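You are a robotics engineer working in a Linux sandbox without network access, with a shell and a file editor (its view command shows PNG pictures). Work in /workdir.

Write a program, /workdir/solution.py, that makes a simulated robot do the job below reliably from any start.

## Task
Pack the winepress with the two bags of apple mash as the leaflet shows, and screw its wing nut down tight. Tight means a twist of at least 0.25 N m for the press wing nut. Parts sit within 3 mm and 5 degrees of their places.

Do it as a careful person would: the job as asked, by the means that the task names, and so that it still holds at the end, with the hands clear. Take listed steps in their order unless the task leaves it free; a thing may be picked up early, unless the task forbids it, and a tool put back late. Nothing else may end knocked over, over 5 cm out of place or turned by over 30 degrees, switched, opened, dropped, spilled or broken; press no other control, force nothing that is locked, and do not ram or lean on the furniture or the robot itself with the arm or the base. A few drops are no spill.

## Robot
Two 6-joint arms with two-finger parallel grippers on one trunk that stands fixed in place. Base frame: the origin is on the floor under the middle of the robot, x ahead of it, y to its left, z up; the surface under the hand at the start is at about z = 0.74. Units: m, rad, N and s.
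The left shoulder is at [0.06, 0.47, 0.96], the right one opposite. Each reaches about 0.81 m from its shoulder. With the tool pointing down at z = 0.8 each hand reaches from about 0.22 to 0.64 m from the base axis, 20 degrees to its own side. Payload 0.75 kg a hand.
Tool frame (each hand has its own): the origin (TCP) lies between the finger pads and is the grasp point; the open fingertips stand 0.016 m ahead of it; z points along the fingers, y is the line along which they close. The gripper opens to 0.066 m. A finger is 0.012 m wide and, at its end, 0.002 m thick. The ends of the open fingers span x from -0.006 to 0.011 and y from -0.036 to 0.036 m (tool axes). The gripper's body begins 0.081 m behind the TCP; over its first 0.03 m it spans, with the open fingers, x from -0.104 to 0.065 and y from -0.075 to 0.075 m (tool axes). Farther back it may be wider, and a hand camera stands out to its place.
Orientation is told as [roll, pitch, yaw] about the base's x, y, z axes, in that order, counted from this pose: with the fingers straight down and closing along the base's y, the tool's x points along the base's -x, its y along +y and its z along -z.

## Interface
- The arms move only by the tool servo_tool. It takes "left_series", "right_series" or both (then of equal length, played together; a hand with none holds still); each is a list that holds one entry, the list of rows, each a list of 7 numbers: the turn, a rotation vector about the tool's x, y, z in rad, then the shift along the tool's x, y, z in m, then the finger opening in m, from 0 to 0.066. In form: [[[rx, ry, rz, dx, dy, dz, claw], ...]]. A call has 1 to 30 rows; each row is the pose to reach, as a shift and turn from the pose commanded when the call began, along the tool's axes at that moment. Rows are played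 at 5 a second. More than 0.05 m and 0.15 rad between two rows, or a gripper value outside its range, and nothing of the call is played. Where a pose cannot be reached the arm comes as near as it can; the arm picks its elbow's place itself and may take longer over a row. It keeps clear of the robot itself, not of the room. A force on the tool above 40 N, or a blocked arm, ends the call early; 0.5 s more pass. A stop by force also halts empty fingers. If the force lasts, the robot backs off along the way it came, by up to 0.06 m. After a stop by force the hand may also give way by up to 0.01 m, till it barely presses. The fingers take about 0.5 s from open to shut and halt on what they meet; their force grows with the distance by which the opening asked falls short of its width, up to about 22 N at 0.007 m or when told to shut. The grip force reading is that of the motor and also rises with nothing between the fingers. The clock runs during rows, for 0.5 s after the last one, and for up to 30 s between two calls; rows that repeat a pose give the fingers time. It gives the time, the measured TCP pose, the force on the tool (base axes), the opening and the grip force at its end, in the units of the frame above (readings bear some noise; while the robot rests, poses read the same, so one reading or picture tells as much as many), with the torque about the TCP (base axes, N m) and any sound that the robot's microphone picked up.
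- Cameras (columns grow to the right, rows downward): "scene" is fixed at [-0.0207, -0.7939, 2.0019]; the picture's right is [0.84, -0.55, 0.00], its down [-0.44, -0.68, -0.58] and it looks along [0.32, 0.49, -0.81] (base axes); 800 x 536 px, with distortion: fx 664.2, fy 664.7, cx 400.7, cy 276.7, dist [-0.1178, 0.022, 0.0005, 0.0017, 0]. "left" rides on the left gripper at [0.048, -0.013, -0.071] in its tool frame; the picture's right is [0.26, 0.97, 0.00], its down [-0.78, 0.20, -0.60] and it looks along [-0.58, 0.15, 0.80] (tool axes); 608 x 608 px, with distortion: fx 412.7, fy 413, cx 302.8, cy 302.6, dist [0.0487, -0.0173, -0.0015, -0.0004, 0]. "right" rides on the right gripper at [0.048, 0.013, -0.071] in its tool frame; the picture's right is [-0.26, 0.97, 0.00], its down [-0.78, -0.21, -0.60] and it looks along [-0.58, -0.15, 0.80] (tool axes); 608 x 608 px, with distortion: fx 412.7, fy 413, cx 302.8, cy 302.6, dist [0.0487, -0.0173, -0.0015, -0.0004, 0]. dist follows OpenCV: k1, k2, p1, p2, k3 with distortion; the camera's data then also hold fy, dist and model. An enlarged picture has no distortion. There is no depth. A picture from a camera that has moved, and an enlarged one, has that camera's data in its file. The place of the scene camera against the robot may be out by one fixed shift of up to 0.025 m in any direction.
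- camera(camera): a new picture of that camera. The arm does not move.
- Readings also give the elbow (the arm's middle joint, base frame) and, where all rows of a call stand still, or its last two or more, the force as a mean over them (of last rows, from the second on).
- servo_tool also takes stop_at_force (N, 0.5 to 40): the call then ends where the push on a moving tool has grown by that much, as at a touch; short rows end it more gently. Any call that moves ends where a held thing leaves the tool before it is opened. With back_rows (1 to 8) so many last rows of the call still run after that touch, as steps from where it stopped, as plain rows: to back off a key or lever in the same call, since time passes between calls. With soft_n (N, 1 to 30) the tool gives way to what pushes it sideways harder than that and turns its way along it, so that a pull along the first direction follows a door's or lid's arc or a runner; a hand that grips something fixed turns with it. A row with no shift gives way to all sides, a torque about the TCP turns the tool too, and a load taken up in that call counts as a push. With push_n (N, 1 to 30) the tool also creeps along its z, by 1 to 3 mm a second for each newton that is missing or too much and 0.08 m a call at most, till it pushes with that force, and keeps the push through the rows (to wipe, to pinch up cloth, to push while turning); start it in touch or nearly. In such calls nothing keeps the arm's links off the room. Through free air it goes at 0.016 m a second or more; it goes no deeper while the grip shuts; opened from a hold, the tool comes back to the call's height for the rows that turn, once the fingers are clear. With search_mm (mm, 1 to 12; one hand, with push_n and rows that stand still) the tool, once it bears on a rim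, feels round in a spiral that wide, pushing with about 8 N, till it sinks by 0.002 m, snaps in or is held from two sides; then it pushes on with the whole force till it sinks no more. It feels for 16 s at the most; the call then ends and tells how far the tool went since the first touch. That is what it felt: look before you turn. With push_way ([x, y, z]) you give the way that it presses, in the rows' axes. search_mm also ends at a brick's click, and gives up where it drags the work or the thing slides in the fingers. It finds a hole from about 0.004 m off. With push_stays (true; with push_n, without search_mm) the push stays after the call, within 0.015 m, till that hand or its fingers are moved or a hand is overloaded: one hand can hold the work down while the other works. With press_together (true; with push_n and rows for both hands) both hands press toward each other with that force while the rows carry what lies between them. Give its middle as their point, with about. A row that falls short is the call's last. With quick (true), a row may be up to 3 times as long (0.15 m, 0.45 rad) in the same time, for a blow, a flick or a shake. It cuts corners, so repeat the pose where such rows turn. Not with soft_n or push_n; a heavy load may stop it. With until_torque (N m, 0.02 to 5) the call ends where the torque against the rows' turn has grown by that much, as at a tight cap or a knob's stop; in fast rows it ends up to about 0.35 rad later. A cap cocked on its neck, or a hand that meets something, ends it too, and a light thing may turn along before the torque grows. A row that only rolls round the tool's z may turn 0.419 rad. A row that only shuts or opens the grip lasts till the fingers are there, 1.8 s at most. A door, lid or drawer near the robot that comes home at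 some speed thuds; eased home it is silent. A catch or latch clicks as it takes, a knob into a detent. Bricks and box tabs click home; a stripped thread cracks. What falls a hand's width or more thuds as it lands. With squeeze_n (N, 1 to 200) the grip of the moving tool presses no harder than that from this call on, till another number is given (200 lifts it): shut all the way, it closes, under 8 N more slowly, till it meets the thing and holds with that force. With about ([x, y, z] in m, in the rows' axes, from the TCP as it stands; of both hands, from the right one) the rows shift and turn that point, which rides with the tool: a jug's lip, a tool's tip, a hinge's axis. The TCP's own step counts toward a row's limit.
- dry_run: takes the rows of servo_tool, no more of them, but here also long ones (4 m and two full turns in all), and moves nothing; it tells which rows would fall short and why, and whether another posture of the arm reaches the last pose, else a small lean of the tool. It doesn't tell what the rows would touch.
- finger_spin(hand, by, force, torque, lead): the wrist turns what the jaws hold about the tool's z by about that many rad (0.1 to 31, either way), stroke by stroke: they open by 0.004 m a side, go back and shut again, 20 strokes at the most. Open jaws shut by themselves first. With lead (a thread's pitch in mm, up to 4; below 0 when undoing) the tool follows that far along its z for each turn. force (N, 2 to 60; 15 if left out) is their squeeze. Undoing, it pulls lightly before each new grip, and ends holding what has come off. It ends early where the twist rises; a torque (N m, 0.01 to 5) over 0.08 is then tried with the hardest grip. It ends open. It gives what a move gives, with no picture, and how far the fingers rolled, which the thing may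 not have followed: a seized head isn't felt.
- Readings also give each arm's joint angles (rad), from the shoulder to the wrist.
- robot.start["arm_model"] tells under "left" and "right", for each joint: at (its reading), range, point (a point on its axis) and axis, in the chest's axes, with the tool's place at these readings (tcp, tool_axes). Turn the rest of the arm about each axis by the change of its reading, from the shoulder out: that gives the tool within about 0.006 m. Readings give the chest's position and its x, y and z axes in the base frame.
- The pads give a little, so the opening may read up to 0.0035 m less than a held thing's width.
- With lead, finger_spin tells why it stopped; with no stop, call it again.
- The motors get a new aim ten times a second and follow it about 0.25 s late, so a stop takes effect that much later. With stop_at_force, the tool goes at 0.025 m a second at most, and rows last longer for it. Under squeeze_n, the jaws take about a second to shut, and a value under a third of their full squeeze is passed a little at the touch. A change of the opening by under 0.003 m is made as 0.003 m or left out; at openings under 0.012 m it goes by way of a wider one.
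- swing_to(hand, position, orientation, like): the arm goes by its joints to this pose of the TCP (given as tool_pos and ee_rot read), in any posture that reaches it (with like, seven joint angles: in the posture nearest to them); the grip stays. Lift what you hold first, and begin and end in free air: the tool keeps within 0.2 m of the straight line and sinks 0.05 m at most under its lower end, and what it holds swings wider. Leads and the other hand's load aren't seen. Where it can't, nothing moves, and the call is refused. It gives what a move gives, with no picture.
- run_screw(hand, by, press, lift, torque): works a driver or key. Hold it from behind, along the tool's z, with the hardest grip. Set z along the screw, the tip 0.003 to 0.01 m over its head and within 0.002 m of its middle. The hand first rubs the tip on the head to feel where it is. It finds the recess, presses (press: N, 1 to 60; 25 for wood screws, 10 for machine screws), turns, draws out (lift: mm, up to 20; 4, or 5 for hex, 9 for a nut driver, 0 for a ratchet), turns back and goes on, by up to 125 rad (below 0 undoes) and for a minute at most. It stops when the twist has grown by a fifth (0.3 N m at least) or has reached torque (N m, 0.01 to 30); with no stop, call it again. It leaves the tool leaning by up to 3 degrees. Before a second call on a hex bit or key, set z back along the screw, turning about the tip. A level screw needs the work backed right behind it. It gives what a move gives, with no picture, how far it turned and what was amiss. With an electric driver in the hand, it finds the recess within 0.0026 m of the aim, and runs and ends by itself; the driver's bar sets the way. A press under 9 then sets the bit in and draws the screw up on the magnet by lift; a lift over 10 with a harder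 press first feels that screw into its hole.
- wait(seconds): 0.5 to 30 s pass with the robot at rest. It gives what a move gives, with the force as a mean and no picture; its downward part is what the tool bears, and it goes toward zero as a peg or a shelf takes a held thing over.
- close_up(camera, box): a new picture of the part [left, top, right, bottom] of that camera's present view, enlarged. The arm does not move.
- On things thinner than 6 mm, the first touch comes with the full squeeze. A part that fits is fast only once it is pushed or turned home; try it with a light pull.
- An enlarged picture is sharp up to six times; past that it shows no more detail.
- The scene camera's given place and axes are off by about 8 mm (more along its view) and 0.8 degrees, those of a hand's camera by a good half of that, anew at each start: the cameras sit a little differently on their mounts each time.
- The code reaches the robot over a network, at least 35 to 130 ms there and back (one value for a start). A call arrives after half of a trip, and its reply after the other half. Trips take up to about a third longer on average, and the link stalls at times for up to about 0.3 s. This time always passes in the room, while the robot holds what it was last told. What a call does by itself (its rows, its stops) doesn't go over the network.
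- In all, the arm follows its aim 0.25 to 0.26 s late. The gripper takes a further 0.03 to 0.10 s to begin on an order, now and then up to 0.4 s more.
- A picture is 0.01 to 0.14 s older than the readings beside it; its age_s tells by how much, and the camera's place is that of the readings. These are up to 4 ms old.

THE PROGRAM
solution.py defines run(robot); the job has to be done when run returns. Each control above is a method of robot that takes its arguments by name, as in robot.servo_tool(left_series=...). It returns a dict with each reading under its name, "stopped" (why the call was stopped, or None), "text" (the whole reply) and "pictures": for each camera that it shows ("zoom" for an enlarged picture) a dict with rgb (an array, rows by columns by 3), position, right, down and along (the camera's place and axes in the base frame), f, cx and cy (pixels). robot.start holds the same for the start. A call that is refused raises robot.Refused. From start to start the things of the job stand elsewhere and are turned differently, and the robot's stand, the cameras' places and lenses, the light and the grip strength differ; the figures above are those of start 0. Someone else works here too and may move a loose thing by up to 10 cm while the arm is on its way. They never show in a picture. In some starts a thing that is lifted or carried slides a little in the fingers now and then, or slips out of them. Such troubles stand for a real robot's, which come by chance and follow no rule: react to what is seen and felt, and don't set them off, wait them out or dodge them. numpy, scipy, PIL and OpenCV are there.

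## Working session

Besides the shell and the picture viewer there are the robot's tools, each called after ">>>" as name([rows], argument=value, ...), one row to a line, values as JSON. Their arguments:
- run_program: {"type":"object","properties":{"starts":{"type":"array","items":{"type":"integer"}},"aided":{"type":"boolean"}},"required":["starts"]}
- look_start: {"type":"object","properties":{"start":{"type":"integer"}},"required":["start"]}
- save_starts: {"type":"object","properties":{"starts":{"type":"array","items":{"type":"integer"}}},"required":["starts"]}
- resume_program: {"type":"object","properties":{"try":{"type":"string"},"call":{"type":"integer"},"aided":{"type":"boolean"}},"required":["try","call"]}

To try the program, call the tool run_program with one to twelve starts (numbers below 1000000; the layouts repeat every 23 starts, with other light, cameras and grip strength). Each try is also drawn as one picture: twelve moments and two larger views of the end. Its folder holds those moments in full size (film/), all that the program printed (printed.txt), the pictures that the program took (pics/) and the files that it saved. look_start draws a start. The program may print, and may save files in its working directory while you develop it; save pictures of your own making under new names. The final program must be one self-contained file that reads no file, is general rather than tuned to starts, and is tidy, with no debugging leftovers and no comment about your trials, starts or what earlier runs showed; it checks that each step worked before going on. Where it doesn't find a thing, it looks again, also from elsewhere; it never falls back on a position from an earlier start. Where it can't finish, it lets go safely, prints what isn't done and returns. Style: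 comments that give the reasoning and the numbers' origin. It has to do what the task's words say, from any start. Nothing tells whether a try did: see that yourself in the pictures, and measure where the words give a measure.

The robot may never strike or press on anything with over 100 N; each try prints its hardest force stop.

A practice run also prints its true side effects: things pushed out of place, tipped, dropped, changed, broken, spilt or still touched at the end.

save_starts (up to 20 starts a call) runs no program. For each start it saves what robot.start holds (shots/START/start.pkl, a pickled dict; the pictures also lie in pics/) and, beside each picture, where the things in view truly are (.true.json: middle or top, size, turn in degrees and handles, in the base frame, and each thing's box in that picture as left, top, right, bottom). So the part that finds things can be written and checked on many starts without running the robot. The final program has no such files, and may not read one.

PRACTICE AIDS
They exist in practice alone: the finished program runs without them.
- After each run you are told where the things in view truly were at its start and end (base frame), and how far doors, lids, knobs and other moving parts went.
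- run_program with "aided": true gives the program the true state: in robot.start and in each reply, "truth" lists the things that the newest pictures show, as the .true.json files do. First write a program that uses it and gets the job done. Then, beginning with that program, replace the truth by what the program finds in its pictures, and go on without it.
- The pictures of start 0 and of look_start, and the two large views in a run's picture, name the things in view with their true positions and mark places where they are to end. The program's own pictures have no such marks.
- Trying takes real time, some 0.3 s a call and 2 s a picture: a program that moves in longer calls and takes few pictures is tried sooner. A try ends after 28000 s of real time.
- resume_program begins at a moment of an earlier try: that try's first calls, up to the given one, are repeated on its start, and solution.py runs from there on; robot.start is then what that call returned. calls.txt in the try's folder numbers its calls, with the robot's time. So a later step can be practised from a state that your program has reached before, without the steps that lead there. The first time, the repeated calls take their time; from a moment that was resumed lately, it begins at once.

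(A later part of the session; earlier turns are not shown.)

```bash
cd /workdir; cat src/75_crank.py src/80_job.py
```

```text
# ---------------------------------------------------------------- screwing the nut down

WING = 24.9 * MM                    # height of the wings' axis above the nut's underside
LEVER = 42 * MM                     # where the finger pushes a wing: just inside its knob
PITCH = 1.8 * MM                    # of the spindle's thread
SEAT = TABLE + 206 * MM             # top of the upper blocks
TIGHT = 0.40                        # N m: well over the 0.25 asked, and short of dragging the blocks round


class Crank:
    """Turns the nut by pushing a wing round with the shut fingertips, half a turn at a stroke and
    always on the side towards the arm. The press is too far off for a hand to stand upright over
    it, but this way the hand may lean."""

    def __init__(self, bench, nut):
        self.bench, self.nut, self.height = bench, nut, nut.pose[2, 3]
        self.axis, offers = bench.press.pose[:3, 3] * (1, 1, 0), []
        for arm in bench.arms:
            heading = np.arctan2(*(self.axis - arm.base[:3, 3])[1::-1])
            self.end = heading + 60 * DEG       # a stroke runs from 60 degrees before the near side to 120 after it
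            for lean in np.arange(0, 53, 4):
                for roll in np.arange(0, 360, 45):
                    self.rot = about(2, heading) @ about(1, -lean * DEG) @ DOWN @ about(2, roll * DEG)
                    tools = self.tools(self.end + np.arange(-1, 16) * 15 * DEG)
                    tools = np.vstack([tools, backed(tools[::-1], 50 * MM)])
                    cost = strain(arm, tools[:, None])[0] + (lean / 30) ** 2 + abs(arm.joints(tools)[0, 5]) / 10
                    if cost < np.inf and carry(tools, arm.palm.corners)[..., 2].min() > self.height + 20 * MM:
                        offers.append((cost, arm, self.rot, self.end))
        if not offers:
            raise Trouble("no hand reaches round the wing nut")
        _, self.arm, self.rot, self.end = min(offers, key=lambda offer: offer[0])
        self.idle = []              # (angle, twist read) while the nut runs freely: the arm's own friction

    def tools(self, angles):
        """The tool's poses that touch a wing at these angles from behind, 12 mm from the tip.
        There the wing's axis and the fingers' are 12 mm apart."""
        out = about(2, np.asarray(angles))[..., 0]
        touch = self.axis + LEVER * out + (self.height + WING) * UP - 12 * MM * unit(np.cross(self.rot[:, 2], out))
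        return pose(touch - self.rot @ (PAD[0], 0, 2 * MM), self.rot)

    def see_nut(self, angles):
        """Find the nut's height and turn, from above both ends of the stroke."""
        bench, arm, nut, views = self.bench, self.arm, self.nut, []
        for angle in angles:
            bench.travel(arm, arm.joints(backed(self.tools(self.end + angle), 70 * MM)))
            views.append(bench.view_of_press(arm, nut))
        results = []
        for yaw in np.arange(9) * 20 * DEG:
            nut.expect(flat(*self.axis[:2], self.height, yaw), spread_of(0.5, 3, 0.5, 10))
            results.append((np.prod(support(fit(views, [nut], (10, 4, 1.5)), nut)), nut.pose))
        nut.expect(max(results, key=lambda result: result[0])[1])
        self.height = nut.pose[2, 3]
        if support(fit(views, [nut], (1.5,)), nut)[1] < 0.55:
            raise Trouble("the wing nut is not seen on the spindle")

    def engage(self):
        """Come down well behind the wing that is next."""
        arm = self.arm
        self.angle = self.end + (yaw_of(self.nut.pose) - self.end - 10 * DEG) % np.pi + 45 * DEG
        arm.slide_to(backed(self.tools(self.angle), 50 * MM), 0.5)
        arm.slide_to(self.tools(self.angle), 0.25, free=False)
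        self.advance(30 * DEG)

    def disengage(self):
        self.arm.slide_to(self.tools(self.angle + 25 * DEG), 0.15, free=False)
        self.arm.slide_to(backed(self.arm.tool(self.arm.goal), 50 * MM), 0.4)

    def advance(self, by, force=0.0, **options):
        """Move the finger on clockwise from where it is, with `force` on top. Returns how far it went."""
        arm, before = self.arm, self.angle
        path = arm.joints(self.tools(np.linspace(before, before - by, int(by / (8 * DEG)) + 2)[1:]))
        arm.follow(path + jacobian(path[-1]).T @ about(2, before - by) @ (0, -force, 0) / STIFFNESS, 0.2, free=False, **options)
        angles = before + np.arange(-by / DEG - 20, 20, 0.25) * DEG
        self.angle = angles[norm((self.tools(angles) - arm.tool())[:, :3, 3]).argmin()]
        return before - self.angle

    def push(self, by, force=0.0, **options):
        """Push the wing on, beginning a new stroke if need be. Returns how far it went, and the twist read."""
        if self.angle < self.end + 5 * DEG:
            self.disengage()
            self.engage()
        went = self.advance(min(by, self.angle - self.end + 5 * DEG), force, **options)
        self.height = max(self.height - PITCH * went / (2 * np.pi), SEAT)
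        self.nut.expect(flat(*self.axis[:2], self.height, self.angle))
        return went, LEVER * self.arm.force @ about(2, self.angle)[:, 1]

    def tighten(self):
        """Go on in steps so short that the arm can't strip the thread. Where the nut holds back,
        push harder by degrees till the twist, less the arm's friction, is enough."""
        force = 0.0
        for _ in range(240):
            went, twist = self.push(6 * DEG, force)
            nearby = [idle for angle, idle in self.idle if abs(angle - self.angle) < 25 * DEG]
            twist -= np.clip(np.median(nearby or [0.2]), 0.1, 0.3)
            if twist > TIGHT and went < 6 * DEG:
                return twist
            force = force + 1.5 if went < 3.5 * DEG else max(force - 1.5 * (went > 6 * DEG), 0)
            if force > 30:
                raise Trouble("the finger is stuck at the wing nut")
        raise Trouble("the wing nut does not come tight")

    def screw_down(self):
        self.bench.park(self.bench.other(self.arm))
        self.arm.opening = 0
        self.see_nut((0, np.pi))
        self.engage()
        # Till the last turn the steps are long, with a stop in case the pile is higher than it should be.
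        while self.height > SEAT + 1.2 * PITCH:
            _, twist = self.push(40 * DEG, stop_at_force=15)
            self.idle.append((self.angle, twist))
        twist = self.tighten()
        self.disengage()
        self.see_nut((np.pi, 0))
        if self.height > SEAT + 3 * MM:
            raise Trouble("the wing nut is held up above the blocks")
        return twist


# ---------------------------------------------------------------- the job

def squared_up(lay, grasp):
    """How a part that lay so between the open fingers lies once they have shut on the site of this
    grasp: centred between the pads and turned flat against them."""
    site, across = apply(lay @ grasp, PAD), lay[:3, :3] @ unit(grasp[:3, 1] * (1, 1, 0))
    return pose(site * (1, 0, 1), turn(np.cross(across, (0, 1, 0)))) @ pose(-site) @ lay


class Packer:
    """Brings the parts to their places, one at a time."""

    def __init__(self, bench):
        self.bench, self.twist = bench, None
        self.planner = self.errand = None
        self.detours = 0                # moves that led to no place since the last one that did
        self.tries = self.most = 0      # tries since the most parts so far were in their places

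    # -- one part

    def grasp(self, arm, thing, k):
        """Close in on a part, looking at it three times, and shut the fingers. Returns how it lies in the hand."""
        bench, kind = self.bench, thing.kind
        grasp, width = kind.grasps[k], kind.widths[k]

        def look():
            return bench.view_of_press(arm, thing) if thing.place else bench.look(arm, thing.middle)

        roomy = reach_gap(bench.room(arm, [thing], alone=False), kind, thing.pose, grasp, width + ROOMY) > 4 * MM
        arm.opening = min(width + (ROOMY if roomy else NARROW + 2 * MM), WIDE_OPEN)
        bench.travel(arm, arm.joints(backed(thing.pose @ grasp, LOOK)))
        views = []
        for ahead, across in ((32 * MM, 7), (0, 3)):
            views.append(look())
            bench.locate(thing, views, across)
            arm.slide_to(backed(thing.pose @ grasp, ahead), within=1.2 * MM)
        bench.locate(thing, views + [look()], 2)
        if norm(step_of(inv(thing.pose @ grasp) @ arm.tool())[:3]) > 1.5 * MM:
            arm.slide_to(thing.pose @ grasp, within=1.2 * MM)
        arm.set_fingers(0)
        if not -8 * MM < arm.width - width < 3 * MM or arm.width < EMPTY:
            raise Trouble(f"the fingers closed to {arm.width / MM:.0f} mm on the {kind.name}")
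        lay = squared_up(inv(arm.tool()) @ thing.pose, grasp)
        # Which way up a fallen block lies, 22 or 24 mm wide, the fingers tell better than pictures.
        if kind is BLOCKS and kind.true[k] and (arm.width > 21.9 * MM) != (width > 23 * MM):
            lay = lay @ pose(BLOCK.middle, about(0, np.pi / 2)) @ pose(-BLOCK.middle)
        return lay

    def hold(self, arm, thing, lay):
        arm.load, arm.grip, arm.gripped, arm.grip_seen = thing, lay, lay, 0.85
        self.errand, thing.place = thing.place, None

    def check_load(self, arm):
        if not self.bench.see_load(arm, self.bench.look(arm, arm.tool()[:3, 3])):
            raise Trouble(f"the {arm.load.kind.name} does not lie in the hand as it should")

    def take(self, arm, k, thing):
        self.bench.park(self.bench.other(arm))
        self.hold(arm, thing, self.grasp(arm, thing, k))
        arm.slide_to(shifted(arm.tool(arm.goal), lift_of(thing.kind) * UP), 0.2, within=6 * MM)
        self.check_load(arm)

    def hand_over(self, giver, at, k):
        bench, taker = self.bench, self.bench.other(giver)
        bench.travel(giver, giver.joints(at @ inv(giver.grip)))
        self.check_load(giver)
        lay = self.grasp(taker, giver.load, k)
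        self.hold(taker, self.let_go(giver, NARROW), lay)
        giver.slide_to(backed(giver.tool(giver.goal), LOOK), 0.25)
        self.check_load(taker)
        bench.park(giver)

    def guide(self, arm, target, within, looks):
        """Bring the held part to a pose, correcting by what the hand's camera sees there."""
        for _ in range(looks):
            arm.slide_to(target @ inv(arm.grip), 0.2, within=max(0.7 * within, 0.7 * MM))
            self.bench.see_load(arm, self.bench.view_of_press(arm))
            if offset(arm.load.shape, arm.load.pose, target) < within:
                return

    def press_home(self, arm, target):
        """Lower the held part onto its seat. Where it is held up, circle with a light push till it sinks."""
        for radius in (0, 2 * MM, 3 * MM, 4 * MM):
            high = arm.load.pose[2, 3] - target[2, 3]
            if radius:
                angles = np.linspace(0, 4 * np.pi, 17)[1:]
                circle = np.c_[np.cos(angles), np.sin(angles), np.zeros(16)] * radius * np.sin(angles / 4)[:, None]
                tools = np.array([shifted(target @ inv(arm.grip), shift + max(high - 4 * MM, -MM) * UP) for shift in circle])
                arm.follow(arm.joints(tools), 0.04, free=False)
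                high = (arm.tool() @ arm.grip)[2, 3] - target[2, 3]
            for _ in range(8):
                arm.slide_to(shifted(target, max(high - 5 * MM, -MM) * UP) @ inv(arm.grip), 0.15, free=False)
                before, high = high, (arm.tool() @ arm.grip)[2, 3] - target[2, 3]
                if before < 4 * MM or before - high < 2 * MM:
                    break
            self.bench.see_load(arm, self.bench.view_of_press(arm))
            if arm.load.pose[2, 3] - target[2, 3] < 4.5 * MM:
                return
        raise Trouble(f"the {arm.load.kind.name} does not go home")

    def let_go(self, arm, spare):
        thing, arm.load = arm.load, None
        thing.expect(arm.tool() @ arm.grip)
        arm.set_fingers(arm.width + 2 * MM + spare)
        return thing

    def start_thread(self, arm, place, turned_by):
        """Give the nut up to a quarter turn. If the arm is stopped in that, the nut is on its thread all the same."""
        for twist in np.arange(1, 7) * 15 * DEG:
            tool = place.target(turned_by - twist, 0, -3 * MM) @ inv(arm.grip)
            if arm.line(tool) is None or arm.line(backed(tool, LOOK), tool) is None:
                return
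            try:
                arm.slide_to(tool, free=False)
            except Trouble:
                return arm.anchor()

    def put(self, arm, place, turned_by):
        bench, kind, way = self.bench, place.kind, place.kind.way
        if self.errand is place:                # it was only lifted off its seat, to be set straight
            way = [(0, lift_of(kind)), way[-1]]
        else:
            bench.travel(arm, arm.joints(place.target(turned_by, *way[0]) @ inv(arm.grip)))
        bench.see_load(arm, bench.view_of_press(arm))
        for out, up in way[:-1]:
            self.guide(arm, place.target(turned_by, out, up), 2 * MM, 2)
        self.guide(arm, place.target(turned_by, *way[-1]), MM, 3)
        self.press_home(arm, place.target(turned_by))
        if kind is NUTS:
            self.start_thread(arm, place, turned_by)
        thing, views = self.let_go(arm, NARROW), []
        thing.place, thing.resting, self.detours = place, False, 0
        thing.times_put += 1
        for back in (30 * MM, 40 * MM):
            arm.slide_to(backed(arm.tool(arm.goal), back), 0.25)
            views.append(bench.view_of_press(arm, thing))
        if not bench.inspect(thing, views):
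            raise Trouble(f"the {kind.name} is not seen in its place")

    def set_down(self, arm, attitudes):
        """Set the load down on the table in the first of these attitudes that can be done, if any."""
        bench = self.bench
        at = next((at for at in (self.planner.stopover(arm, attitude) for attitude in attitudes) if at is not None), None)
        if at is None:
            return False
        bench.travel(arm, arm.joints(shifted(at, LIFT * UP) @ inv(arm.grip)))
        bench.see_load(arm, bench.look(arm, at[:3, 3]))
        arm.slide_to(shifted(at, 3 * MM * UP) @ inv(arm.grip), 0.2, within=2 * MM)
        arm.slide_to(shifted(at, -2 * MM * UP) @ inv(arm.grip), 0.15, free=False)
        thing = self.let_go(arm, ROOMY - 2 * MM)
        thing.expect(at)
        arm.slide_to(backed(arm.tool(arm.goal), LOOK))
        if thing.upright:
            bench.locate(thing, [bench.look(arm, thing.middle)], 4)
        else:
            bench.lose(thing)                   # it may have settled any way
        return True

    def deliver(self, arm):
        """Put the load in its place. If this hand can't, set it down for a better grasp or pass it on."""
        for _ in range(3):
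            offer = self.planner.place(arm)
            if offer:
                return self.put(arm, *offer)
            self.detours += 1
            if self.set_down(arm, arm.load.kind.rests):
                return None
            offer = self.planner.meeting(arm)
            if offer is None:
                break
            self.hand_over(arm, *offer)
            arm = self.bench.other(arm)
        raise Trouble(f"the {arm.load.kind.name} can't be brought to its place as it is held")

    def bring_one(self, places):
        bench, kind = self.bench, places[0].kind
        if bench.mishaps or any(map(bench.missing, KINDS)) or not bench.undisturbed():
            bench.survey()
            places = self.open_places(places)
        things = [t for t in bench.things if t.kind is kind and t.place in (None, *places)]
        if places and not things:
            raise Trouble(f"no {kind.name} is in sight")
        if places:
            self.planner = Planner(bench, things, places)
            offer = self.planner.pick(patient=self.detours > 0)
            if offer is None:
                raise Trouble(f"no grasp reaches a {kind.name}")
            self.take(*offer)
            self.deliver(offer[0])

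    # -- after a mishap

    def draw_back(self, arm):
        """Get an empty hand clear of whatever it may be near, and park it."""
        if abs(arm.goal - arm.parked).max() > 0.1:
            if arm.width > EMPTY:
                arm.set_fingers(max(arm.opening, arm.width + NARROW))
            back = arm.line(backed(arm.tool(), 50 * MM))
            if back is not None:
                arm.follow(back[1:], 0.3)
            self.bench.park(arm)

    def unload(self, arm):
        """Lift the load clear and set it down: as it should rest or, failing that, as it hangs."""
        raised = arm.line(shifted(arm.tool(), lift_of(arm.load.kind) * UP))
        if raised is not None:
            arm.follow(raised[1:], 0.2)
        self.bench.see_load(arm, self.bench.look(arm, arm.tool()[:3, 3]))
        if not self.set_down(arm, [*arm.load.kind.rests, arm.load.pose[:3, :3]]):
            raise Trouble(f"there is no free spot for the {arm.load.kind.name}")

    def free_hands(self):
        bench = self.bench
        for arm in bench.arms:
            if not arm.anchored:
                bench.mishaps.append(arm.tool()[:3, 3])
                arm.anchor()
            if arm.load:
                arm.set_fingers(0)
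                if arm.width < EMPTY:
                    bench.lose(self.let_go(arm, 0))
        for arm in sorted(bench.arms, key=lambda arm: arm.load is not None):
            if arm.load:
                self.unload(arm)
            self.draw_back(arm)

    def recover(self):
        self.free_hands()
        self.bench.survey()

    def persist(self, action, done):
        """Repeat an action till it is done, putting things in order after each mishap."""
        shaken = False
        while shaken or not done():
            placed = sum(thing.place is not None for thing in self.bench.things)
            self.tries, self.most = (0, placed) if placed > self.most else (self.tries + 1, self.most)
            if self.tries > 24:
                raise Trouble("it did not work out after many tries")
            try:
                self.recover() if shaken else action()
                shaken = False
            except Trouble as trouble:
                print(f"Trying again: {trouble}.")
                shaken = True

    # -- the whole job

    def open_places(self, places):
        """Those that lack their part. One that sits off by more than the pictures' own error
        leaves of the tolerance is set straight; the more often it has been, the more is let pass."""
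        return [p for p in places if not any(t.place is p and t.resting and p.miss(t.pose) < 0.6 + 0.1 * t.times_put
                                             for t in self.bench.things)]

    def screw_down(self):
        self.twist = Crank(self.bench, next(t for t in self.bench.things if t.kind is NUTS)).screw_down()

    def next_places(self):
        """The open places of the first step that has any. Once a later part is in, an earlier one
        is only seen to again if it is missing."""
        steps, things = self.bench.steps, self.bench.things
        for index, places in enumerate(steps):
            covered = any(t.place in later for t in things for later in steps[index + 1:])
            places = [p for p in self.open_places(places) if not (covered and any(t.place is p for t in things))]
            if places:
                return places
        return []

    def pack(self):
        self.persist(lambda: self.bring_one(self.next_places()), lambda: not self.next_places())
        self.persist(self.screw_down, lambda: self.twist)

    def stand_back(self):
        for _ in range(3):
            try:
                return self.free_hands()
            except Trouble as trouble:
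                print(f"Could not draw back: {trouble}.")

    def report(self):
        for places in self.bench.steps[:-1]:
            for place in places:
                if not any(t.place is place and t.resting and place.miss(t.pose) < 1 for t in self.bench.things):
                    print(f"Not done: a {place.kind.name} is not in its place.")
        print(f"The wing nut is tight, at about {self.twist:.2f} N m." if self.twist else "Not done: the wing nut is not tight.")


def run(robot):
    bench, packer = Bench(robot), None
    try:
        bench.set_up()
        packer = Packer(bench)
        packer.pack()
    except Trouble as trouble:
        print(f"Stopping: {trouble}.")
    if packer:
        packer.stand_back()
        packer.report()
    else:
        print("Not done: nothing has been packed.")
```

```bash
cd /workdir; cat dev/hook.py dev/exam.py dev/off.py; cat tools/ed.py tools/show.sh; ls dev tools
```

```text
# ==== development hooks ====
import pickle, time, json, os, traceback
np.set_printoptions(precision=2, suppress=True, linewidth=200)
exec(open('/workdir/dev/util.py').read())
_PP = pickle.load(open('/workdir/dev/presses.pkl', 'rb'))
_START = int(os.getcwd().split('start')[-1].split('_')[0]) if 'start' in os.getcwd() else -1
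class _D: n = 0; truth = []; bench = None; t = 0; calls = 0; t0 = time.time()
_log = open('log.txt', 'w')
def note(*a): print('[%d %.0f]' % (_D.calls, _D.t), *a, file=_log, flush=True)
class _Robot:
    def __init__(s, r): s.r = r; s.start = r.start; s.Refused = r.Refused
    def __getattr__(s, name):
        def call(**k):
            _D.calls += 1
            try: rep = getattr(s.r, name)(**k)
            except s.Refused as e: note('REFUSED', name, str(e)[:300]); raise
            if 'truth' in rep and name in ('camera', 'close_up'): _D.truth = rep['truth']
            _D.t = rep.get('t', _D.t); _D.last = rep
            for line in rep.get('text', '').split('\n'):
                if any(w in line.lower() for w in ('sound', 'heard', 'thud', 'crack', 'click')): note('SOUND', line[:200])
            if rep.get('stopped'): note('STOPPED', name, rep['stopped'])
            return rep
        return call
def _to_world():
    p = _D.bench.press.pose
    return p @ inv(flat(*(_PP[_START % 23] if _START % 23 in _PP else np.round(p[:2, 3] / .05) * .05), TABLE))
def _err(thing, at=None):
    at = thing.pose if at is None else at
    c = [_to_world() @ true_pose(t)[1] for t in _D.truth if t['name'] in KIND and KIND[t['name']] is thing.shape]
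    if not c: return '?'
    T = min(c, key=lambda T: norm(apply(T, thing.shape.middle) - apply(at, thing.shape.middle)))
    d = (apply(at, thing.shape.middle) - apply(T, thing.shape.middle)) @ T[:3, :3] / MM
    return '(%.1f %.1f %.1f | %.1f t%.1f)' % (*d, wrap(yaw_of(inv(T) @ at), thing.kind.period) / DEG, np.arccos(min(at[2, 2], 1)) / DEG)
_fit = fit
def fit(views, bodies, reaches=(12, 5)):
    every = _fit(views, bodies, reaches); _D.n += 1
    cv2.imwrite('f%04d.jpg' % _D.n, draw(every[-1]), [cv2.IMWRITE_JPEG_QUALITY, 85]); _D.every = every
    return every
def after(cls, name):
    def deco(f):
        orig = getattr(cls, name)
        def wrapped(*a, **k):
            r = orig(*a, **k); f(r, *a, **k); return r
        setattr(cls, name, wrapped)
    return deco
_binit = Bench.__init__
def _init(s, robot): _D.bench = s; _binit(s, robot if isinstance(robot, _Robot) else _Robot(robot))
Bench.__init__ = _init
@after(Bench, 'find_parts')
def _(r, b, *a, **k):
    note('survey f%d press' % _D.n, b.press.pose[:2, 3], '%.1f' % (yaw_of(b.press.pose) / DEG), 'area', b.area, 'cpu %.0f' % time.process_time(), 'missing', [k.name for k in KINDS if b.missing(k)])
    for t in b.things: note('   ', t.kind.name, t.middle, _err(t))
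@after(Bench, 'survey')
def _(r, b): note('survey done; missing', [k.name for k in KINDS if b.missing(k)], 'cpu %.0f' % time.process_time())
@after(Bench, 'lose')
def _(r, b, t): note('LOSE', t.kind.name, t.middle)
def _tru(kind, m):
    c = [t for t in _D.truth if KIND.get(t['name']) is kind.shape]
    if not c: return '?'
    t = min(c, key=lambda t: norm(apply(_to_world(), t['centre']) - m)); return '%s tilt %s' % (((m - apply(_to_world(), t['centre'])) / MM).round(), t.get('tilt'))
@after(Bench, 'look_round')
def _(views, b, spot):
    note('EXAMINE', spot, len(views)); _D.n += 1
    if views: cv2.imwrite('e%04d.jpg' % _D.n, tile([v.rgb[..., ::-1].clip(0, 255).astype(np.uint8) for v in views], 3)); _dump('exam_%d.pkl' % _D.calls, (b, views, spot, _D.truth))
@after(Bench, 'make_out')
def _(t, b, kind, views, spot):
    note('MADE OUT f%d' % _D.n, kind.name, t and '%s up %s err %s' % (t.middle, t.pose[2, :3], _tru(kind, t.middle)))
@after(Packer, 'set_down')
def _(r, p, arm, *a): note('SET DOWN', r)
@after(Packer, 'hand_over')
def _(r, p, arm, *a): note('HANDED OVER')
@after(Arm, 'calibrate')
def _(r, a):
    m = np.concatenate([l.match for l in _D.every])
    note('calib f%d' % _D.n, a.name, '%d %.2f' % (len(m), (m > .5).mean()), 'res', r.round(1), 'j', (a.errors[:6] / DEG).round(1), 'b', (a.errors[6:9] / MM).round(0), (a.errors[9:12] / DEG).round(1), 'm', (a.errors[12:15] / MM).round(1), (a.errors[15:] / DEG).round(1))
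_tinit = Trouble.__init__
def _t(s, *a): note('TROUBLE f%d' % _D.n, *a); _tinit(s, *a)
Trouble.__init__ = _t
def _sup(*b): return '%d %.2f' % support(_D.every, *b)
def _dev(at, target, shape):
    d = inv(target) @ at
    return '<%.1f %.1f %.1f | %.1f %.1f %.1f>' % (*((apply(d, shape.middle) - shape.middle) / MM), *(turn_of(d[:3, :3]) / DEG))
def _true_dev(thing, target):
    c = [_to_world() @ true_pose(t)[1] for t in _D.truth if t['name'] in KIND and KIND[t['name']] is thing.shape]
    if not c: return '?'
    T = min(c, key=lambda T: norm(apply(T, thing.shape.middle) - apply(target, thing.shape.middle)))
    if thing.kind.period < 4 and abs(wrap(yaw_of(inv(target) @ T))) > 1.6: T = T @ flat(yaw=np.pi)
    tt = min([t for t in _D.truth if t['name'] in KIND and KIND[t['name']] is thing.shape], key=lambda t: norm(apply(_to_world(), t['centre']) - apply(T, thing.shape.middle)))
    return _dev(T, target, thing.shape).replace('| 0.0 0.0', '|').replace('| -0.0 0.0', '|').replace('| 0.0 -0.0', '|').replace('| -0.0 -0.0', '|') + ('tilt%s' % tt['tilt'] if tt.get('tilt') else '')
_locate = Bench.locate
def _l(b, thing, views, *a):
    try: _locate(b, thing, views, *a)
    finally: note('  locate f%d' % _D.n, thing.kind.name, _sup(thing), 'err', _err(thing))
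Bench.locate = _l
@after(Bench, 'view_of_press')
def _(r, b, arm, *a):
    m = _D.every[0].match; t = arm.tool()[:3, 3]
    _D.fixnote = 'f%d %d %.2f fix %s %.2f' % (_D.n, len(m), (m > .5).mean() if len(m) else 0, ((t - apply(inv(arm.fix), t)) / MM).round(1), norm(turn_of(arm.fix[:3, :3])) / DEG)
@after(Bench, 'see_load')
def _(r, b, arm, view):
    note('  load f%d' % _D.n, '%s %.2f' % (r, arm.grip_seen), 'slid', _dev(arm.grip, _D.lay, arm.load.shape), 'err', _err(arm.load), getattr(_D, 'fixnote', ''), 'w %.1f' % (arm.width / MM), 'F', arm.force); _D.fixnote = ''
_squared = squared_up
def squared_up(*a): _D.lay = _squared(*a); return _D.lay
@after(Packer, 'guide')
def _(r, p, arm, target, *a): note(' guided', _dev(arm.load.pose, target, arm.load.shape), 'true', _true_dev(arm.load, target))
_inspect = Bench.inspect
def _i(b, t, views):
    try: return _inspect(b, t, views)
    finally:
        T = t.place.target(t.place.nearest_turn(t.pose))
        note('PUT f%d' % _D.n, t.kind.name, t.resting, _sup(t), _dev(t.pose, T, t.shape), 'TRUE', _true_dev(t, T), 'real %.0f' % (time.time() - _D.t0))
Bench.inspect = _i
def _nut(): return [(t['foot_top_z'][0], t['yaw'], t.get('tilt')) for t in _D.truth if 'nut' in t['name']]
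@after(Crank, 'see_nut')
def _(r, c, *a): note('NUT f%d' % _D.n, c.arm.name, 'lean %.0f' % (np.arccos(-c.rot[2, 2]) / DEG), _sup(c.nut), 'z %.1f yaw %.0f' % ((c.height - TABLE) / MM, yaw_of(c.nut.pose) / DEG), _nut())
@after(Crank, 'push')
def _(r, c, by, force=0, **k): note('  crank %.0f F %.1f: angle %.0f went %.1f twist %.2f' % (by / DEG, force, c.angle / DEG, r[0] / DEG, r[1]), c.arm.force)
@after(Bench, 'undisturbed')
def _(r, b):
    if not r: note('TROUBLE disturbed')
@after(Planner, 'pick')
def _(r, p, *a, **k):
    if r is None: return
    g = p.kind.grasps[r[1]]
    note('PICK', p.kind.name, r[0].name, r[2].middle, 'site', (apply(g, PAD) / MM).round(), 'lean %.0f' % (np.arccos(-(r[2].pose @ g)[2, 2]) / DEG), '' if p.kind.true[r[1]] else 'ROLL')

_D.moves = []
_follow = Arm.follow
def _f(a, path, pace=0.8, free=True, **k):
    q0 = a.q.copy(); _follow(a, path, pace, free, **k)
    _D.moves.append((a.name, q0, a.goal.copy(), inverse(inv(a.shoulder) @ a.sent), a.q.copy(), a.way.copy(), a.load and a.load.kind.name, free, a.force.copy(), _D.calls))
Arm.follow = _f
# ---- practice drops: the fingers are opened on the way
_INJECT = float(open('/workdir/dev/inject.txt').read()) * (_START >= 2300); _luck = np.random.default_rng(_START + 1000); _dropped = set()
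_travel = Bench.travel
def _tr(b, arm, goal, *a):
    key = sum(t.place is not None for t in b.things)
    if arm.load and key not in _dropped:
        _dropped.add(key)
        if _luck.random() < _INJECT:
            arm.fix = np.eye(4); path = between([arm.goal, *b.room(arm, alone=False).route(goal)], 0.02); path = path[1:int(len(path) * _luck.uniform(.15, .9)) + 2]
            arm.follow(path, .35); t = arm.tool(arm.goal)
            low = apply(t @ arm.grip, arm.load.shape.corners)[:, 2].min() - TABLE
            for _ in range(5 if _luck.random() < .7 else 0):
                line = arm.line(pose(t[:3, 3], turn(_luck.normal(0, .4, 3)) @ t[:3, :3]))
                if line is not None and b.room(arm).clearance(line, arm.width, arm.grip, arm.load.shape).min() > .008: arm.follow(line[1:], .5); break
            note('INJECT', arm.load.kind.name, arm.tool()[:3, 3], 'above table %.0f' % (low / MM))
            arm.set_fingers(arm.width + .012); arm.anchored = False; raise Trouble('practice drop')
    _travel(b, arm, goal, *a)
Bench.travel = _tr
# ---- checkpoints
import io
def _globals():
    g = {}
    for k, v in list(globals().items()):
        if isinstance(v, (Shape, Kind)): g[k] = v
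        if isinstance(v, type) and k[0] != '_': g[k] = v
    return g
def checkpoint(obj): _dump('state_%d.pkl' % _D.calls, obj); note('checkpoint', _D.calls)
def _dump(path, obj):
    names = {id(v): k for k, v in _globals().items()}
    class P(pickle.Pickler):
        def persistent_id(s, o): return 'robot' if isinstance(o, _Robot) else 'Planner' if isinstance(o, Planner) else names.get(id(o))
    with open(path, 'wb') as f: P(f).dump(obj)
def restore(path, robot):
    r = _Robot(robot); g = _globals()
    class U(pickle.Unpickler):
        def persistent_load(s, k): return r if k == 'robot' else g[k]
    _D.calls = int(path.split('_')[-1][:-4])
    o = U(open(path, 'rb')).load(); _D.bench = o[0] if isinstance(o, tuple) else getattr(o, 'bench', o)
    return o
_D.views = []
@after(Bench, 'look')
def _(view, b, arm, spot):
    _D.views.append(dict(call=_D.calls, arm=arm.name, q=arm.q.copy(), tool=inv(arm.fix) @ arm.tool(), mount=arm.mount, width=arm.width, view=view.camera, load=arm.load and arm.load.kind.name, grip=arm.grip, truth=_D.truth, other=b.other(arm).q.copy(),
                         press=b.press.pose, things=[(t.kind.name, t.pose, bool(t.place), t is arm.load) for t in b.things]))
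def dump_views():
    pickle.dump(_D.moves, open('moves.pkl', 'wb'))
    for v in _D.views: v['view'] = getattr(v['view'], 'pose', v['view'])
    pickle.dump((_D.views, [(a.errors, a.given_mount, a.sightings) for a in _D.bench.arms]), open('views.pkl', 'wb'))
@after(Packer, 'bring_one')
def _(r, p, *a): checkpoint(p)
@after(Packer, 'recover')
def _(r, p, *a): checkpoint(p)
@after(Packer, '__init__')
def _(r, p, *a): _D.packer = p; checkpoint(p)
_run = run
def run(robot):
    try:
        if robot.start.get('t', 0) > 1:
            P = _D.packer = restore(open('/workdir/dev/resume.txt').read().strip(), robot)
            try: P.pack()
            except Trouble as e: print('Stopping', e)
            P.stand_back(); P.report()
        else: _run(robot)
        b = _D.bench; b.overview(); seen = list(_D.truth)
        for v in reversed(_D.views):
            seen += [t for t in v['truth'] if not any(t['name'] == u['name'] and norm(np.subtract(t['centre'], u['centre'])) < .012 for u in seen)]
        _D.truth = seen
        if seen: note('FINAL', ' '.join(t.kind.name[:3] + _true_dev(t, t.place.target(t.place.nearest_turn(t.pose))).replace('.0', '') for t in b.things if t.place))
    except Exception: note(traceback.format_exc())
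    dump_views(); note('done real %.0f cpu %.0f' % (time.time() - _D.t0, time.process_time()))
exec(open('/workdir/dev/off.py').read())
def exam(run,call):
    global _START
    d=glob.glob('/workdir/runs/%s'%run)[0]; _START=int(d.split('start')[-1])
    b,views,spot,truth=restore(d+'/exam_%d.pkl'%call,_Fake()); _D.truth=truth
    return b,views,spot
fit=_fit
# offline: load src + hook, restore a checkpoint
import os,sys,glob,time
os.environ['OPENBLAS_NUM_THREADS']='1'
os.makedirs('/tmp/off_start0',exist_ok=True); os.chdir('/tmp/off_start0')
for f in sorted(glob.glob('/workdir/src/*.py'))+['/workdir/dev/hook.py']: exec(compile(open(f).read(),f,'exec'))
class _Fake:
    start={}; Refused=Exception
def load(run,call): return restore(glob.glob('/workdir/runs/%s*/state_%d.pkl'%(run,call))[0],_Fake())
def desc(kind,k):
    g=kind.grasps[k]; return 'site%s z%s x%s'%((apply(g,PAD)/MM).round(),g[:3,2].round(2),g[:3,0].round(1))
import glob
def _p(path): return path if '/' in path else glob.glob('/workdir/src/'+path+'*')[0]
def sub(path, old, new, count=1):
    s=open(_p(path)).read(); assert old in s,(path,old); open(_p(path),'w').write(s.replace(old,new,count))
def cut(path, start, end, new):
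    s=open(_p(path)).read(); i=s.index(start); j=s.index(end,i+1) if end else len(s); open(_p(path),'w').write(s[:i]+new+s[j:])
#!/bin/bash
# show.sh run-dir : the main lines of a log
grep -E "PICK|INJECT|EXAMINE|MADE|LOSE|SET DOWN|HANDED|FINAL|SOUND|PUT|TROUBLE|STOPPED|REFUSED|survey|Error|done|NUT|line [0-9]+" $1/log.txt | grep -v wrapped | cut -c1-${2:-170}
dev:
acc.py
armfit.py
ba.py
base0.py
cam0.py
cam_true.py
colours.pkl
env.py
exam.py
exp_cal.py
exp_nut.py
exp_run.py
exp_tuck.py
hist.py
hook.py
inject.txt
kin0.py
off.py
par1.pkl
par2.pkl
par3.pkl
par3_old.pkl
plan_dry.py
presses.pkl
resume.txt
scenecams.pkl
shapes_p.py
survey_test.py
top.py
util.py
views2.pkl

tools:
build.py
crops.py
ed.py
mont.py
show.sh
```

```bash
cd /workdir; ls runs | tr '\n' ' '; echo; grep -l -i "left the tool\|leaves\|slipped\|lost" runs/*/log.txt | head -40; grep -h "STOPPED" runs/0[12]*/log.txt | sed 's/\[[0-9 ]*\]//' | cut -c1-110 | sed 's/[0-9.]\+/N/g' | sort | uniq -c | sort -rn | head
```

```text
002_start2 003_start2 004_start2 005_start1 005_start13 005_start15 006_start6 007_start6 008_start2 009_start2 010_start2 010_start7 011_start0 011_start12 011_start15 011_start18 011_start2 011_start3 011_start5 011_start7 012_start2 013_start2 014_start2 015_start2 016_start2 017_start2 018_start2 019_start0 019_start1 019_start3 019_start4 019_start5 019_start6 020_start14 020_start16 020_start17 020_start2302 020_start2307 020_start2310 020_start2318 020_start9 
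runs/013_start2/log.txt
runs/019_start0/log.txt
runs/019_start3/log.txt
runs/019_start4/log.txt
runs/020_start16/log.txt
      3  STOPPED servo_tool stopped in row N (right hand): the arm was blocked; the commanded pose is now the measured
      2  STOPPED servo_tool stopped in row N (right hand): the held thing left the tool; the commanded pose is now the
      2  STOPPED servo_tool stopped in row N (left hand): the held thing left the tool; the commanded pose is now the 
      1  STOPPED servo_tool stopped in row N (right hand): the held thing left the tool; the commanded pose is now th
      1  STOPPED servo_tool stopped in row N (right hand): the force on the tool passed its limit at N N (the reading
      1  STOPPED servo_tool stopped in row N (right hand): the arm was blocked (hand on something outside); the comman
      1  STOPPED servo_tool stopped in row N (left hand): the held thing left the tool; the commanded pose is now the
```

```bash
cd /workdir; cat dev/acc.py dev/hist.py dev/plan_dry.py dev/survey_test.py; cat dev/util.py
```

```text
# per put: estimated and true deviation at the last guide, after pressing home and after release
import re,sys,glob,numpy as np
num=lambda s:[float(x) for x in re.findall(r'-?\d+\.?\d*',s)]
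rows={}
for d in sorted(sum((glob.glob('/workdir/runs/'+p+'*') for p in sys.argv[1:] if p!='-v'),[])):
    g=l=None
    for line in open(d+'/log.txt'):
        if 'PICK' in line: lean=re.search(r'lean (\d+)',line)[1]; arm='l' if ' left ' in line else 'r'
        if ' guided' in line: g=re.findall(r'<([^>]*)>',line)
        if ' load f' in line: l=line
        m=re.search(r'PUT f\d+ (\D+) (True|False) \d+ \S+ <([^>]*)> TRUE <([^>]*)>',line)
        if m and g and len(g)==2 and '(' in l:
            ge,gt,pe,pt=num(g[0]),num(g[1]),num(m[3]),num(m[4]); le=num(re.search(r'err \(([^)]*)\)',l)[1]); g=None
            rows.setdefault(m[1],[]).append([ge[0],ge[1],ge[5],gt[0],gt[1],gt[2],gt[3],pe[0],pe[1],pe[5],pt[0],pt[1],pt[3]])
            if '-v' in sys.argv: print(d[-8:],m[1][:3],arm,lean,np.array(rows[m[1]][-1]))
np.set_printoptions(precision=1,suppress=True,linewidth=200,sign=' ',floatmode='fixed')
print('             guide est x y yaw | guide true x y z yaw | move on release x y yaw | inspect error x y yaw | final true x y yaw')
for k,r in rows.items():
    r=np.array(r); T=np.c_[r[:,:7],r[:,10:13]-r[:,[3,4,6]],r[:,7:10]-r[:,10:13],r[:,10:13]]
    for name,v in (('mean',T.mean(0)),('sd',T.std(0))): print('%-4s%3d %-4s'%(k[:3],len(r),name),v[:3],v[3:7],v[7:10],v[10:13],v[13:],'max %.1f'%np.hypot(r[:,10],r[:,11]).max() if name=='sd' else '')
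# history of the true deviations of placed parts (world axes) over the views of a run
exec(open('/workdir/dev/off.py').read())
for run in sys.argv[1:]:
    d=glob.glob('/workdir/runs/%s*'%run)[0]; s=int(d.split('start')[-1]); V,_=pickle.load(open(d+'/views.pkl','rb'))
    px,py=_PP[s%23] if s%23 in _PP else np.round(V[0]['press'][:2,3]/.05)*.05
    steps=leaflet_steps(flat(px,py,TABLE)); last={}
    print(run)
    for v in V:
        out=[]
        for t in v['truth']:
            if t['name'] not in KIND: continue
            k,T=true_pose(t)
            for i,places in enumerate(steps):
                for j,p in enumerate(places):
                    if p.kind.shape is not k: continue
                    tg=p.target(p.nearest_turn(T)); dv=(apply(T,k.middle)-apply(tg,k.middle))/MM
                    if norm(dv[:2])<8 and abs(dv[2])<1.6:
                        cur=(round(dv[0]*2)/2,round(dv[1]*2)/2,round(wrap(yaw_of(inv(tg)@T))/DEG),t.get('tilt') or 0)
                        if last.get((i,j))!=cur: out.append('%s%d(%g %g|%g%s)'%(p.kind.name[:3],j,*cur[:3],' t%g'%cur[3] if cur[3] else '')); last[i,j]=cur
        if out: print('  ',v['call'],'[%s]'%(v['load'] or '-'),' '.join(out))
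exec(open('/workdir/dev/off.py').read()); os.chdir('/workdir'); note=lambda *a:None
import multiprocessing as mp
class R: pass
KK={k.shape:k for k in KINDS+(PINS,)}
LEAF={2:(711,-18,-7),3:(737,-153,5),4:(698,-110,-3),5:(723,65,5),6:(805,-77,1),7:(692,-151,-4),8:(733,-127,-3),9:(759,-36,8),10:(722,-88,8),11:(699,-46,5),13:(747,-84,0),14:(704,-162,-10),15:(723,-85,10),16:(771,32,-7),17:(765,-86,8),18:(680,-50,-5)}
def bench_of(s):
    st,T=start_of(s); r=R(); r.start=st; r.Refused=Exception; b=Bench(r); px,py=_PP[s]
    for a in b.arms: a.q=a.goal=a.parked
    b.area=np.array([px-.225,px+.525,py-.675,py+.675]); b.press=Body(PRESS,flat(px,py,TABLE)); L=LEAF.get(s,(px*1e3+260,py*1e3,0)); b.fixtures=[b.press,Body(LEAFLET,flat(L[0]*MM,L[1]*MM,TABLE,L[2]*DEG))]
    b.things=[Thing(KK[k],P) for k,P in (true_pose(t) for t in T if t['name'] in KIND)]
    b.detours=0; return b
def bring(b,op,out,tilts):
    kind=op[0].kind; pl=Planner(b,[t for t in b.things if t.kind is kind and not t.place],op); o=pl.pick(b.detours>0)
    if o is None: raise Trouble('no grasp')
    arm,k,thing=o
    def grab(arm,k):
        arm.opening=kind.widths[k]+ROOMY; n1=len(b.room(arm,alone=False).route(arm.joints(backed(thing.pose@kind.grasps[k],LOOK))))
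        arm.load=thing; arm.grip=inv(kind.grasps[k]); arm.width=kind.widths[k]; g=thing.pose@kind.grasps[k]
        out.append('%s %s%.0f%s'%(kind.name[:3],arm.name[0],np.arccos(-g[2,2])/DEG,'' if kind.true[k] else 'R')); return n1
    def go(arm,entry):
        t1=time.time(); legs=b.room(arm,alone=False).route(arm.joints(entry@inv(arm.grip))); T=arm.tool(between([arm.goal,*legs],.03))@arm.grip
        tilts.append((np.arccos(T[:,2,2].min().clip(-1,1))/DEG,(T[:,2,3].max()-max(T[0,2,3],T[-1,2,3]))/MM,len(legs),10*(time.time()-t1))); arm.q=arm.goal=legs[-1]
    grab(arm,k); arm.q=arm.goal=arm.joints(shifted(thing.pose,lift_of(kind)*UP)@kind.grasps[k])
    for _ in range(4):
        o=pl.place(arm)
        if o: go(arm,o[0].target(o[1],*kind.way[0])); thing.pose=o[0].target(o[1]); thing.place=o[0]; b.detours=0; break
        b.detours+=1; P=next((P for P in (pl.stopover(arm,r) for r in kind.rests) if P is not None),None)
        if P is not None: go(arm,shifted(P,LIFT*UP)); thing.pose=P; out[-1]+=' FERRY'; break
        m=pl.meeting(arm)
        if m is None: raise Trouble('no meeting')
        go(arm,m[0]); thing.pose=m[0]; out[-1]+=' HAND z%.2f'%(m[0][2,3]-TABLE); taker=b.other(arm); grab(taker,m[1]); taker.q=taker.goal=taker.joints(m[0]@kind.grasps[m[1]])
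        arm.goal=arm.q=arm.joints(backed(arm.tool(),LOOK)); arm.load=None; b.room(arm,alone=False).route(arm.parked); arm.q=arm.goal=arm.parked; arm=taker
    arm.load=None; arm.q=arm.goal=arm.parked
def dry(s):
    b=bench_of(s); out=[]; t0=time.time(); tilts=[]
    try:
      for places in leaflet_steps(b.press.pose):
        for it in range(8):
            op=[p for p in places if not any(t.place is p for t in b.things)]
            if op: bring(b,op,out,tilts)
      c=Crank(b,[t for t in b.things if t.kind is NUTS][0]); out.append('crank %s%.0f'%(c.arm.name[0],np.arccos(-c.rot[2,2])/DEG))
    except Trouble as e: out.append('!!! %s'%e)
    return '%d %.0fs '%(s,time.time()-t0)+'; '.join(out),tilts
if __name__=='__main__':
    with mp.Pool(2) as pool: Rs=pool.map(dry,list(map(int,sys.argv[1:])) or range(20),1)
    for line,_ in Rs: print(line)
    print('tilt, extra height percentiles 50 75 90 100',np.percentile(np.array(sum((t for _,t in Rs),[])),(50,75,90,100),axis=0).round().T)
exec(open('/workdir/dev/env.py').read())
PP=pickle.load(open('dev/presses.pkl','rb'))
class R: pass
def setup(d):
    s=int(d.rstrip('/').split('start')[-1]); st,T=start_of(s%23)
    fs=sorted(glob.glob(d+'/pics/*.png')); z=[i for i,f in enumerate(fs) if 'zoom' in f][0]
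    P=[load_pic(f) for f in fs[z-1:z+4]]
    r=R(); r.start=st; b=Bench(r); b.scene=Node(stated_pose(P[0]))
    for a in b.arms: a.q=a.parked*(1.18/1.7 if '011_' in d else 1,1,1,1,1,1)
    v=stitched(P[0],P[1:],b.scene); v.blockers=[x for a in b.arms for x in a.bodies()]; v.gain=v.focal*MM/(b.scene.pose[2,3]-TABLE)*.8
    return s,b,v,[true_pose(t) for t in T if t['name'] in KIND]
if __name__=='__main__':
  for d in sys.argv[1:]:
    s,b,v,T=setup(d); t0=time.time()
    b.area=table_area(v); b.find_fixtures(v); b.survey(v)
    W=b.press.pose@inv(flat(*PP[s%23],TABLE)); out=[]
    for k,P in T:
        P=W@P; c=[t for t in b.things if t.shape is k]; m=apply(P,k.middle)
        t=min(c,key=lambda t:norm(t.middle-m)) if c else None
        if t is None or norm(t.middle-m)>.012 or abs(wrap(yaw_of(inv(P)@t.pose),t.kind.period))>.15:
            kind=[x for x in KINDS+(PINS,) if x.shape is k][0]
            out.append('MISS %s at %s'%(kind.name,m))
            if k is not PIN: out.append(str([(round(sc,2),apply(at,k.middle).round(2).tolist()[:2]) for sc,at in Evidence(v,b.fixtures,b.area).matches(k,kind.period)[:4]]))
    print(d,'%.0fs'%(time.time()-t0),'press yaw %.1f'%(yaw_of(b.press.pose)/DEG),'leaf',b.fixtures[1].pose[:2,3],round(yaw_of(b.fixtures[1].pose)/DEG),out)
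KIND={'apple mash bag':BAG,'basket half':BASKET,'locking pin':PIN,'press board':BOARD,'press block':BLOCK,'press wing nut':NUT,'pin holder':HOLDER}
OFF={BAG:31,BASKET:35.5,BOARD:28.5}
HALF={BAG:.034,BASKET:.045,BOARD:.015,PIN:.022,BLOCK:.011,NUT:.017,HOLDER:.015}
def true_pose(t):
    k=KIND[t['name']]; c=t['centre']; T=flat(c[0],c[1],c[2]-HALF[k] if t.get('tilt') else t['foot_top_z'][0],t['yaw']*DEG)
    if k in OFF: T=T@flat(yaw=np.pi/2)@flat(x=-OFF[k]*MM)
    if k is PIN: T=T@flat(z=0.024,yaw=np.pi/2)
    return k,T
def draw(lines,scale=1):
    im=cv2.resize(lines.view.rgb[...,::-1].clip(0,255).astype(np.uint8),None,fx=scale,fy=scale,interpolation=cv2.INTER_CUBIC)
    if not len(lines.body): return im
    fr=np.array([b.pose for b in lines.bodies])[lines.body]
    px=lines.view.project(np.einsum('nij,nj->ni',fr[:,:3,:3],lines.point)+fr[:,:3,3])
    m=getattr(lines,'match',np.ones(len(px)))
    for p,w in zip(px,m): cv2.circle(im,tuple(int(x) for x in np.round(((p+.5)*scale-.5)*16)),16,(255,255,0) if w>.5 else (255,0,255),-1,cv2.LINE_AA,4)
    return im
def tile(ims,cols):
    h=max(i.shape[0] for i in ims); w=max(i.shape[1] for i in ims)
    M=np.zeros(((len(ims)+cols-1)//cols*h,cols*w,3),np.uint8)
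    for k,i in enumerate(ims): M[k//cols*h:k//cols*h+i.shape[0],k%cols*w:k%cols*w+i.shape[1]]=i
    return M
def rpy(a): return Rotation.from_euler('xyz',a).as_matrix()@np.diag([-1.,1,-1])
def start_of(s):
    st=pickle.load(open(f'/workdir/shots/{s}/start.pkl','rb')); T={}
    for f in glob.glob(f'/workdir/shots/{s}/pics/*.true.json'):
        d=json.load(open(f))
        for t in (d if isinstance(d,list) else d['things']): T[(t['name'],tuple(t['centre']))]=t
    return st,list(T.values())
def colour_features(rgb):
    logs = np.log(rgb + 8.0)
    return np.stack([logs[..., 0] - logs[..., 1], logs[..., 1] - logs[..., 2], logs.mean(-1)], -1).astype(np.float32)
PAINT=np.array([(60,160,60),(0,0,255),(0,220,255),(20,70,140),(255,230,200),(0,0,0),(255,255,255),(255,0,255)],np.float32)
def paint(v): return (colour_chances(v.rgb)@PAINT).astype(np.uint8)
def load_pic(path):
    p=json.load(open(path[:-4]+'.json')); p['rgb']=cv2.imread(path)[...,::-1].copy(); return p
```

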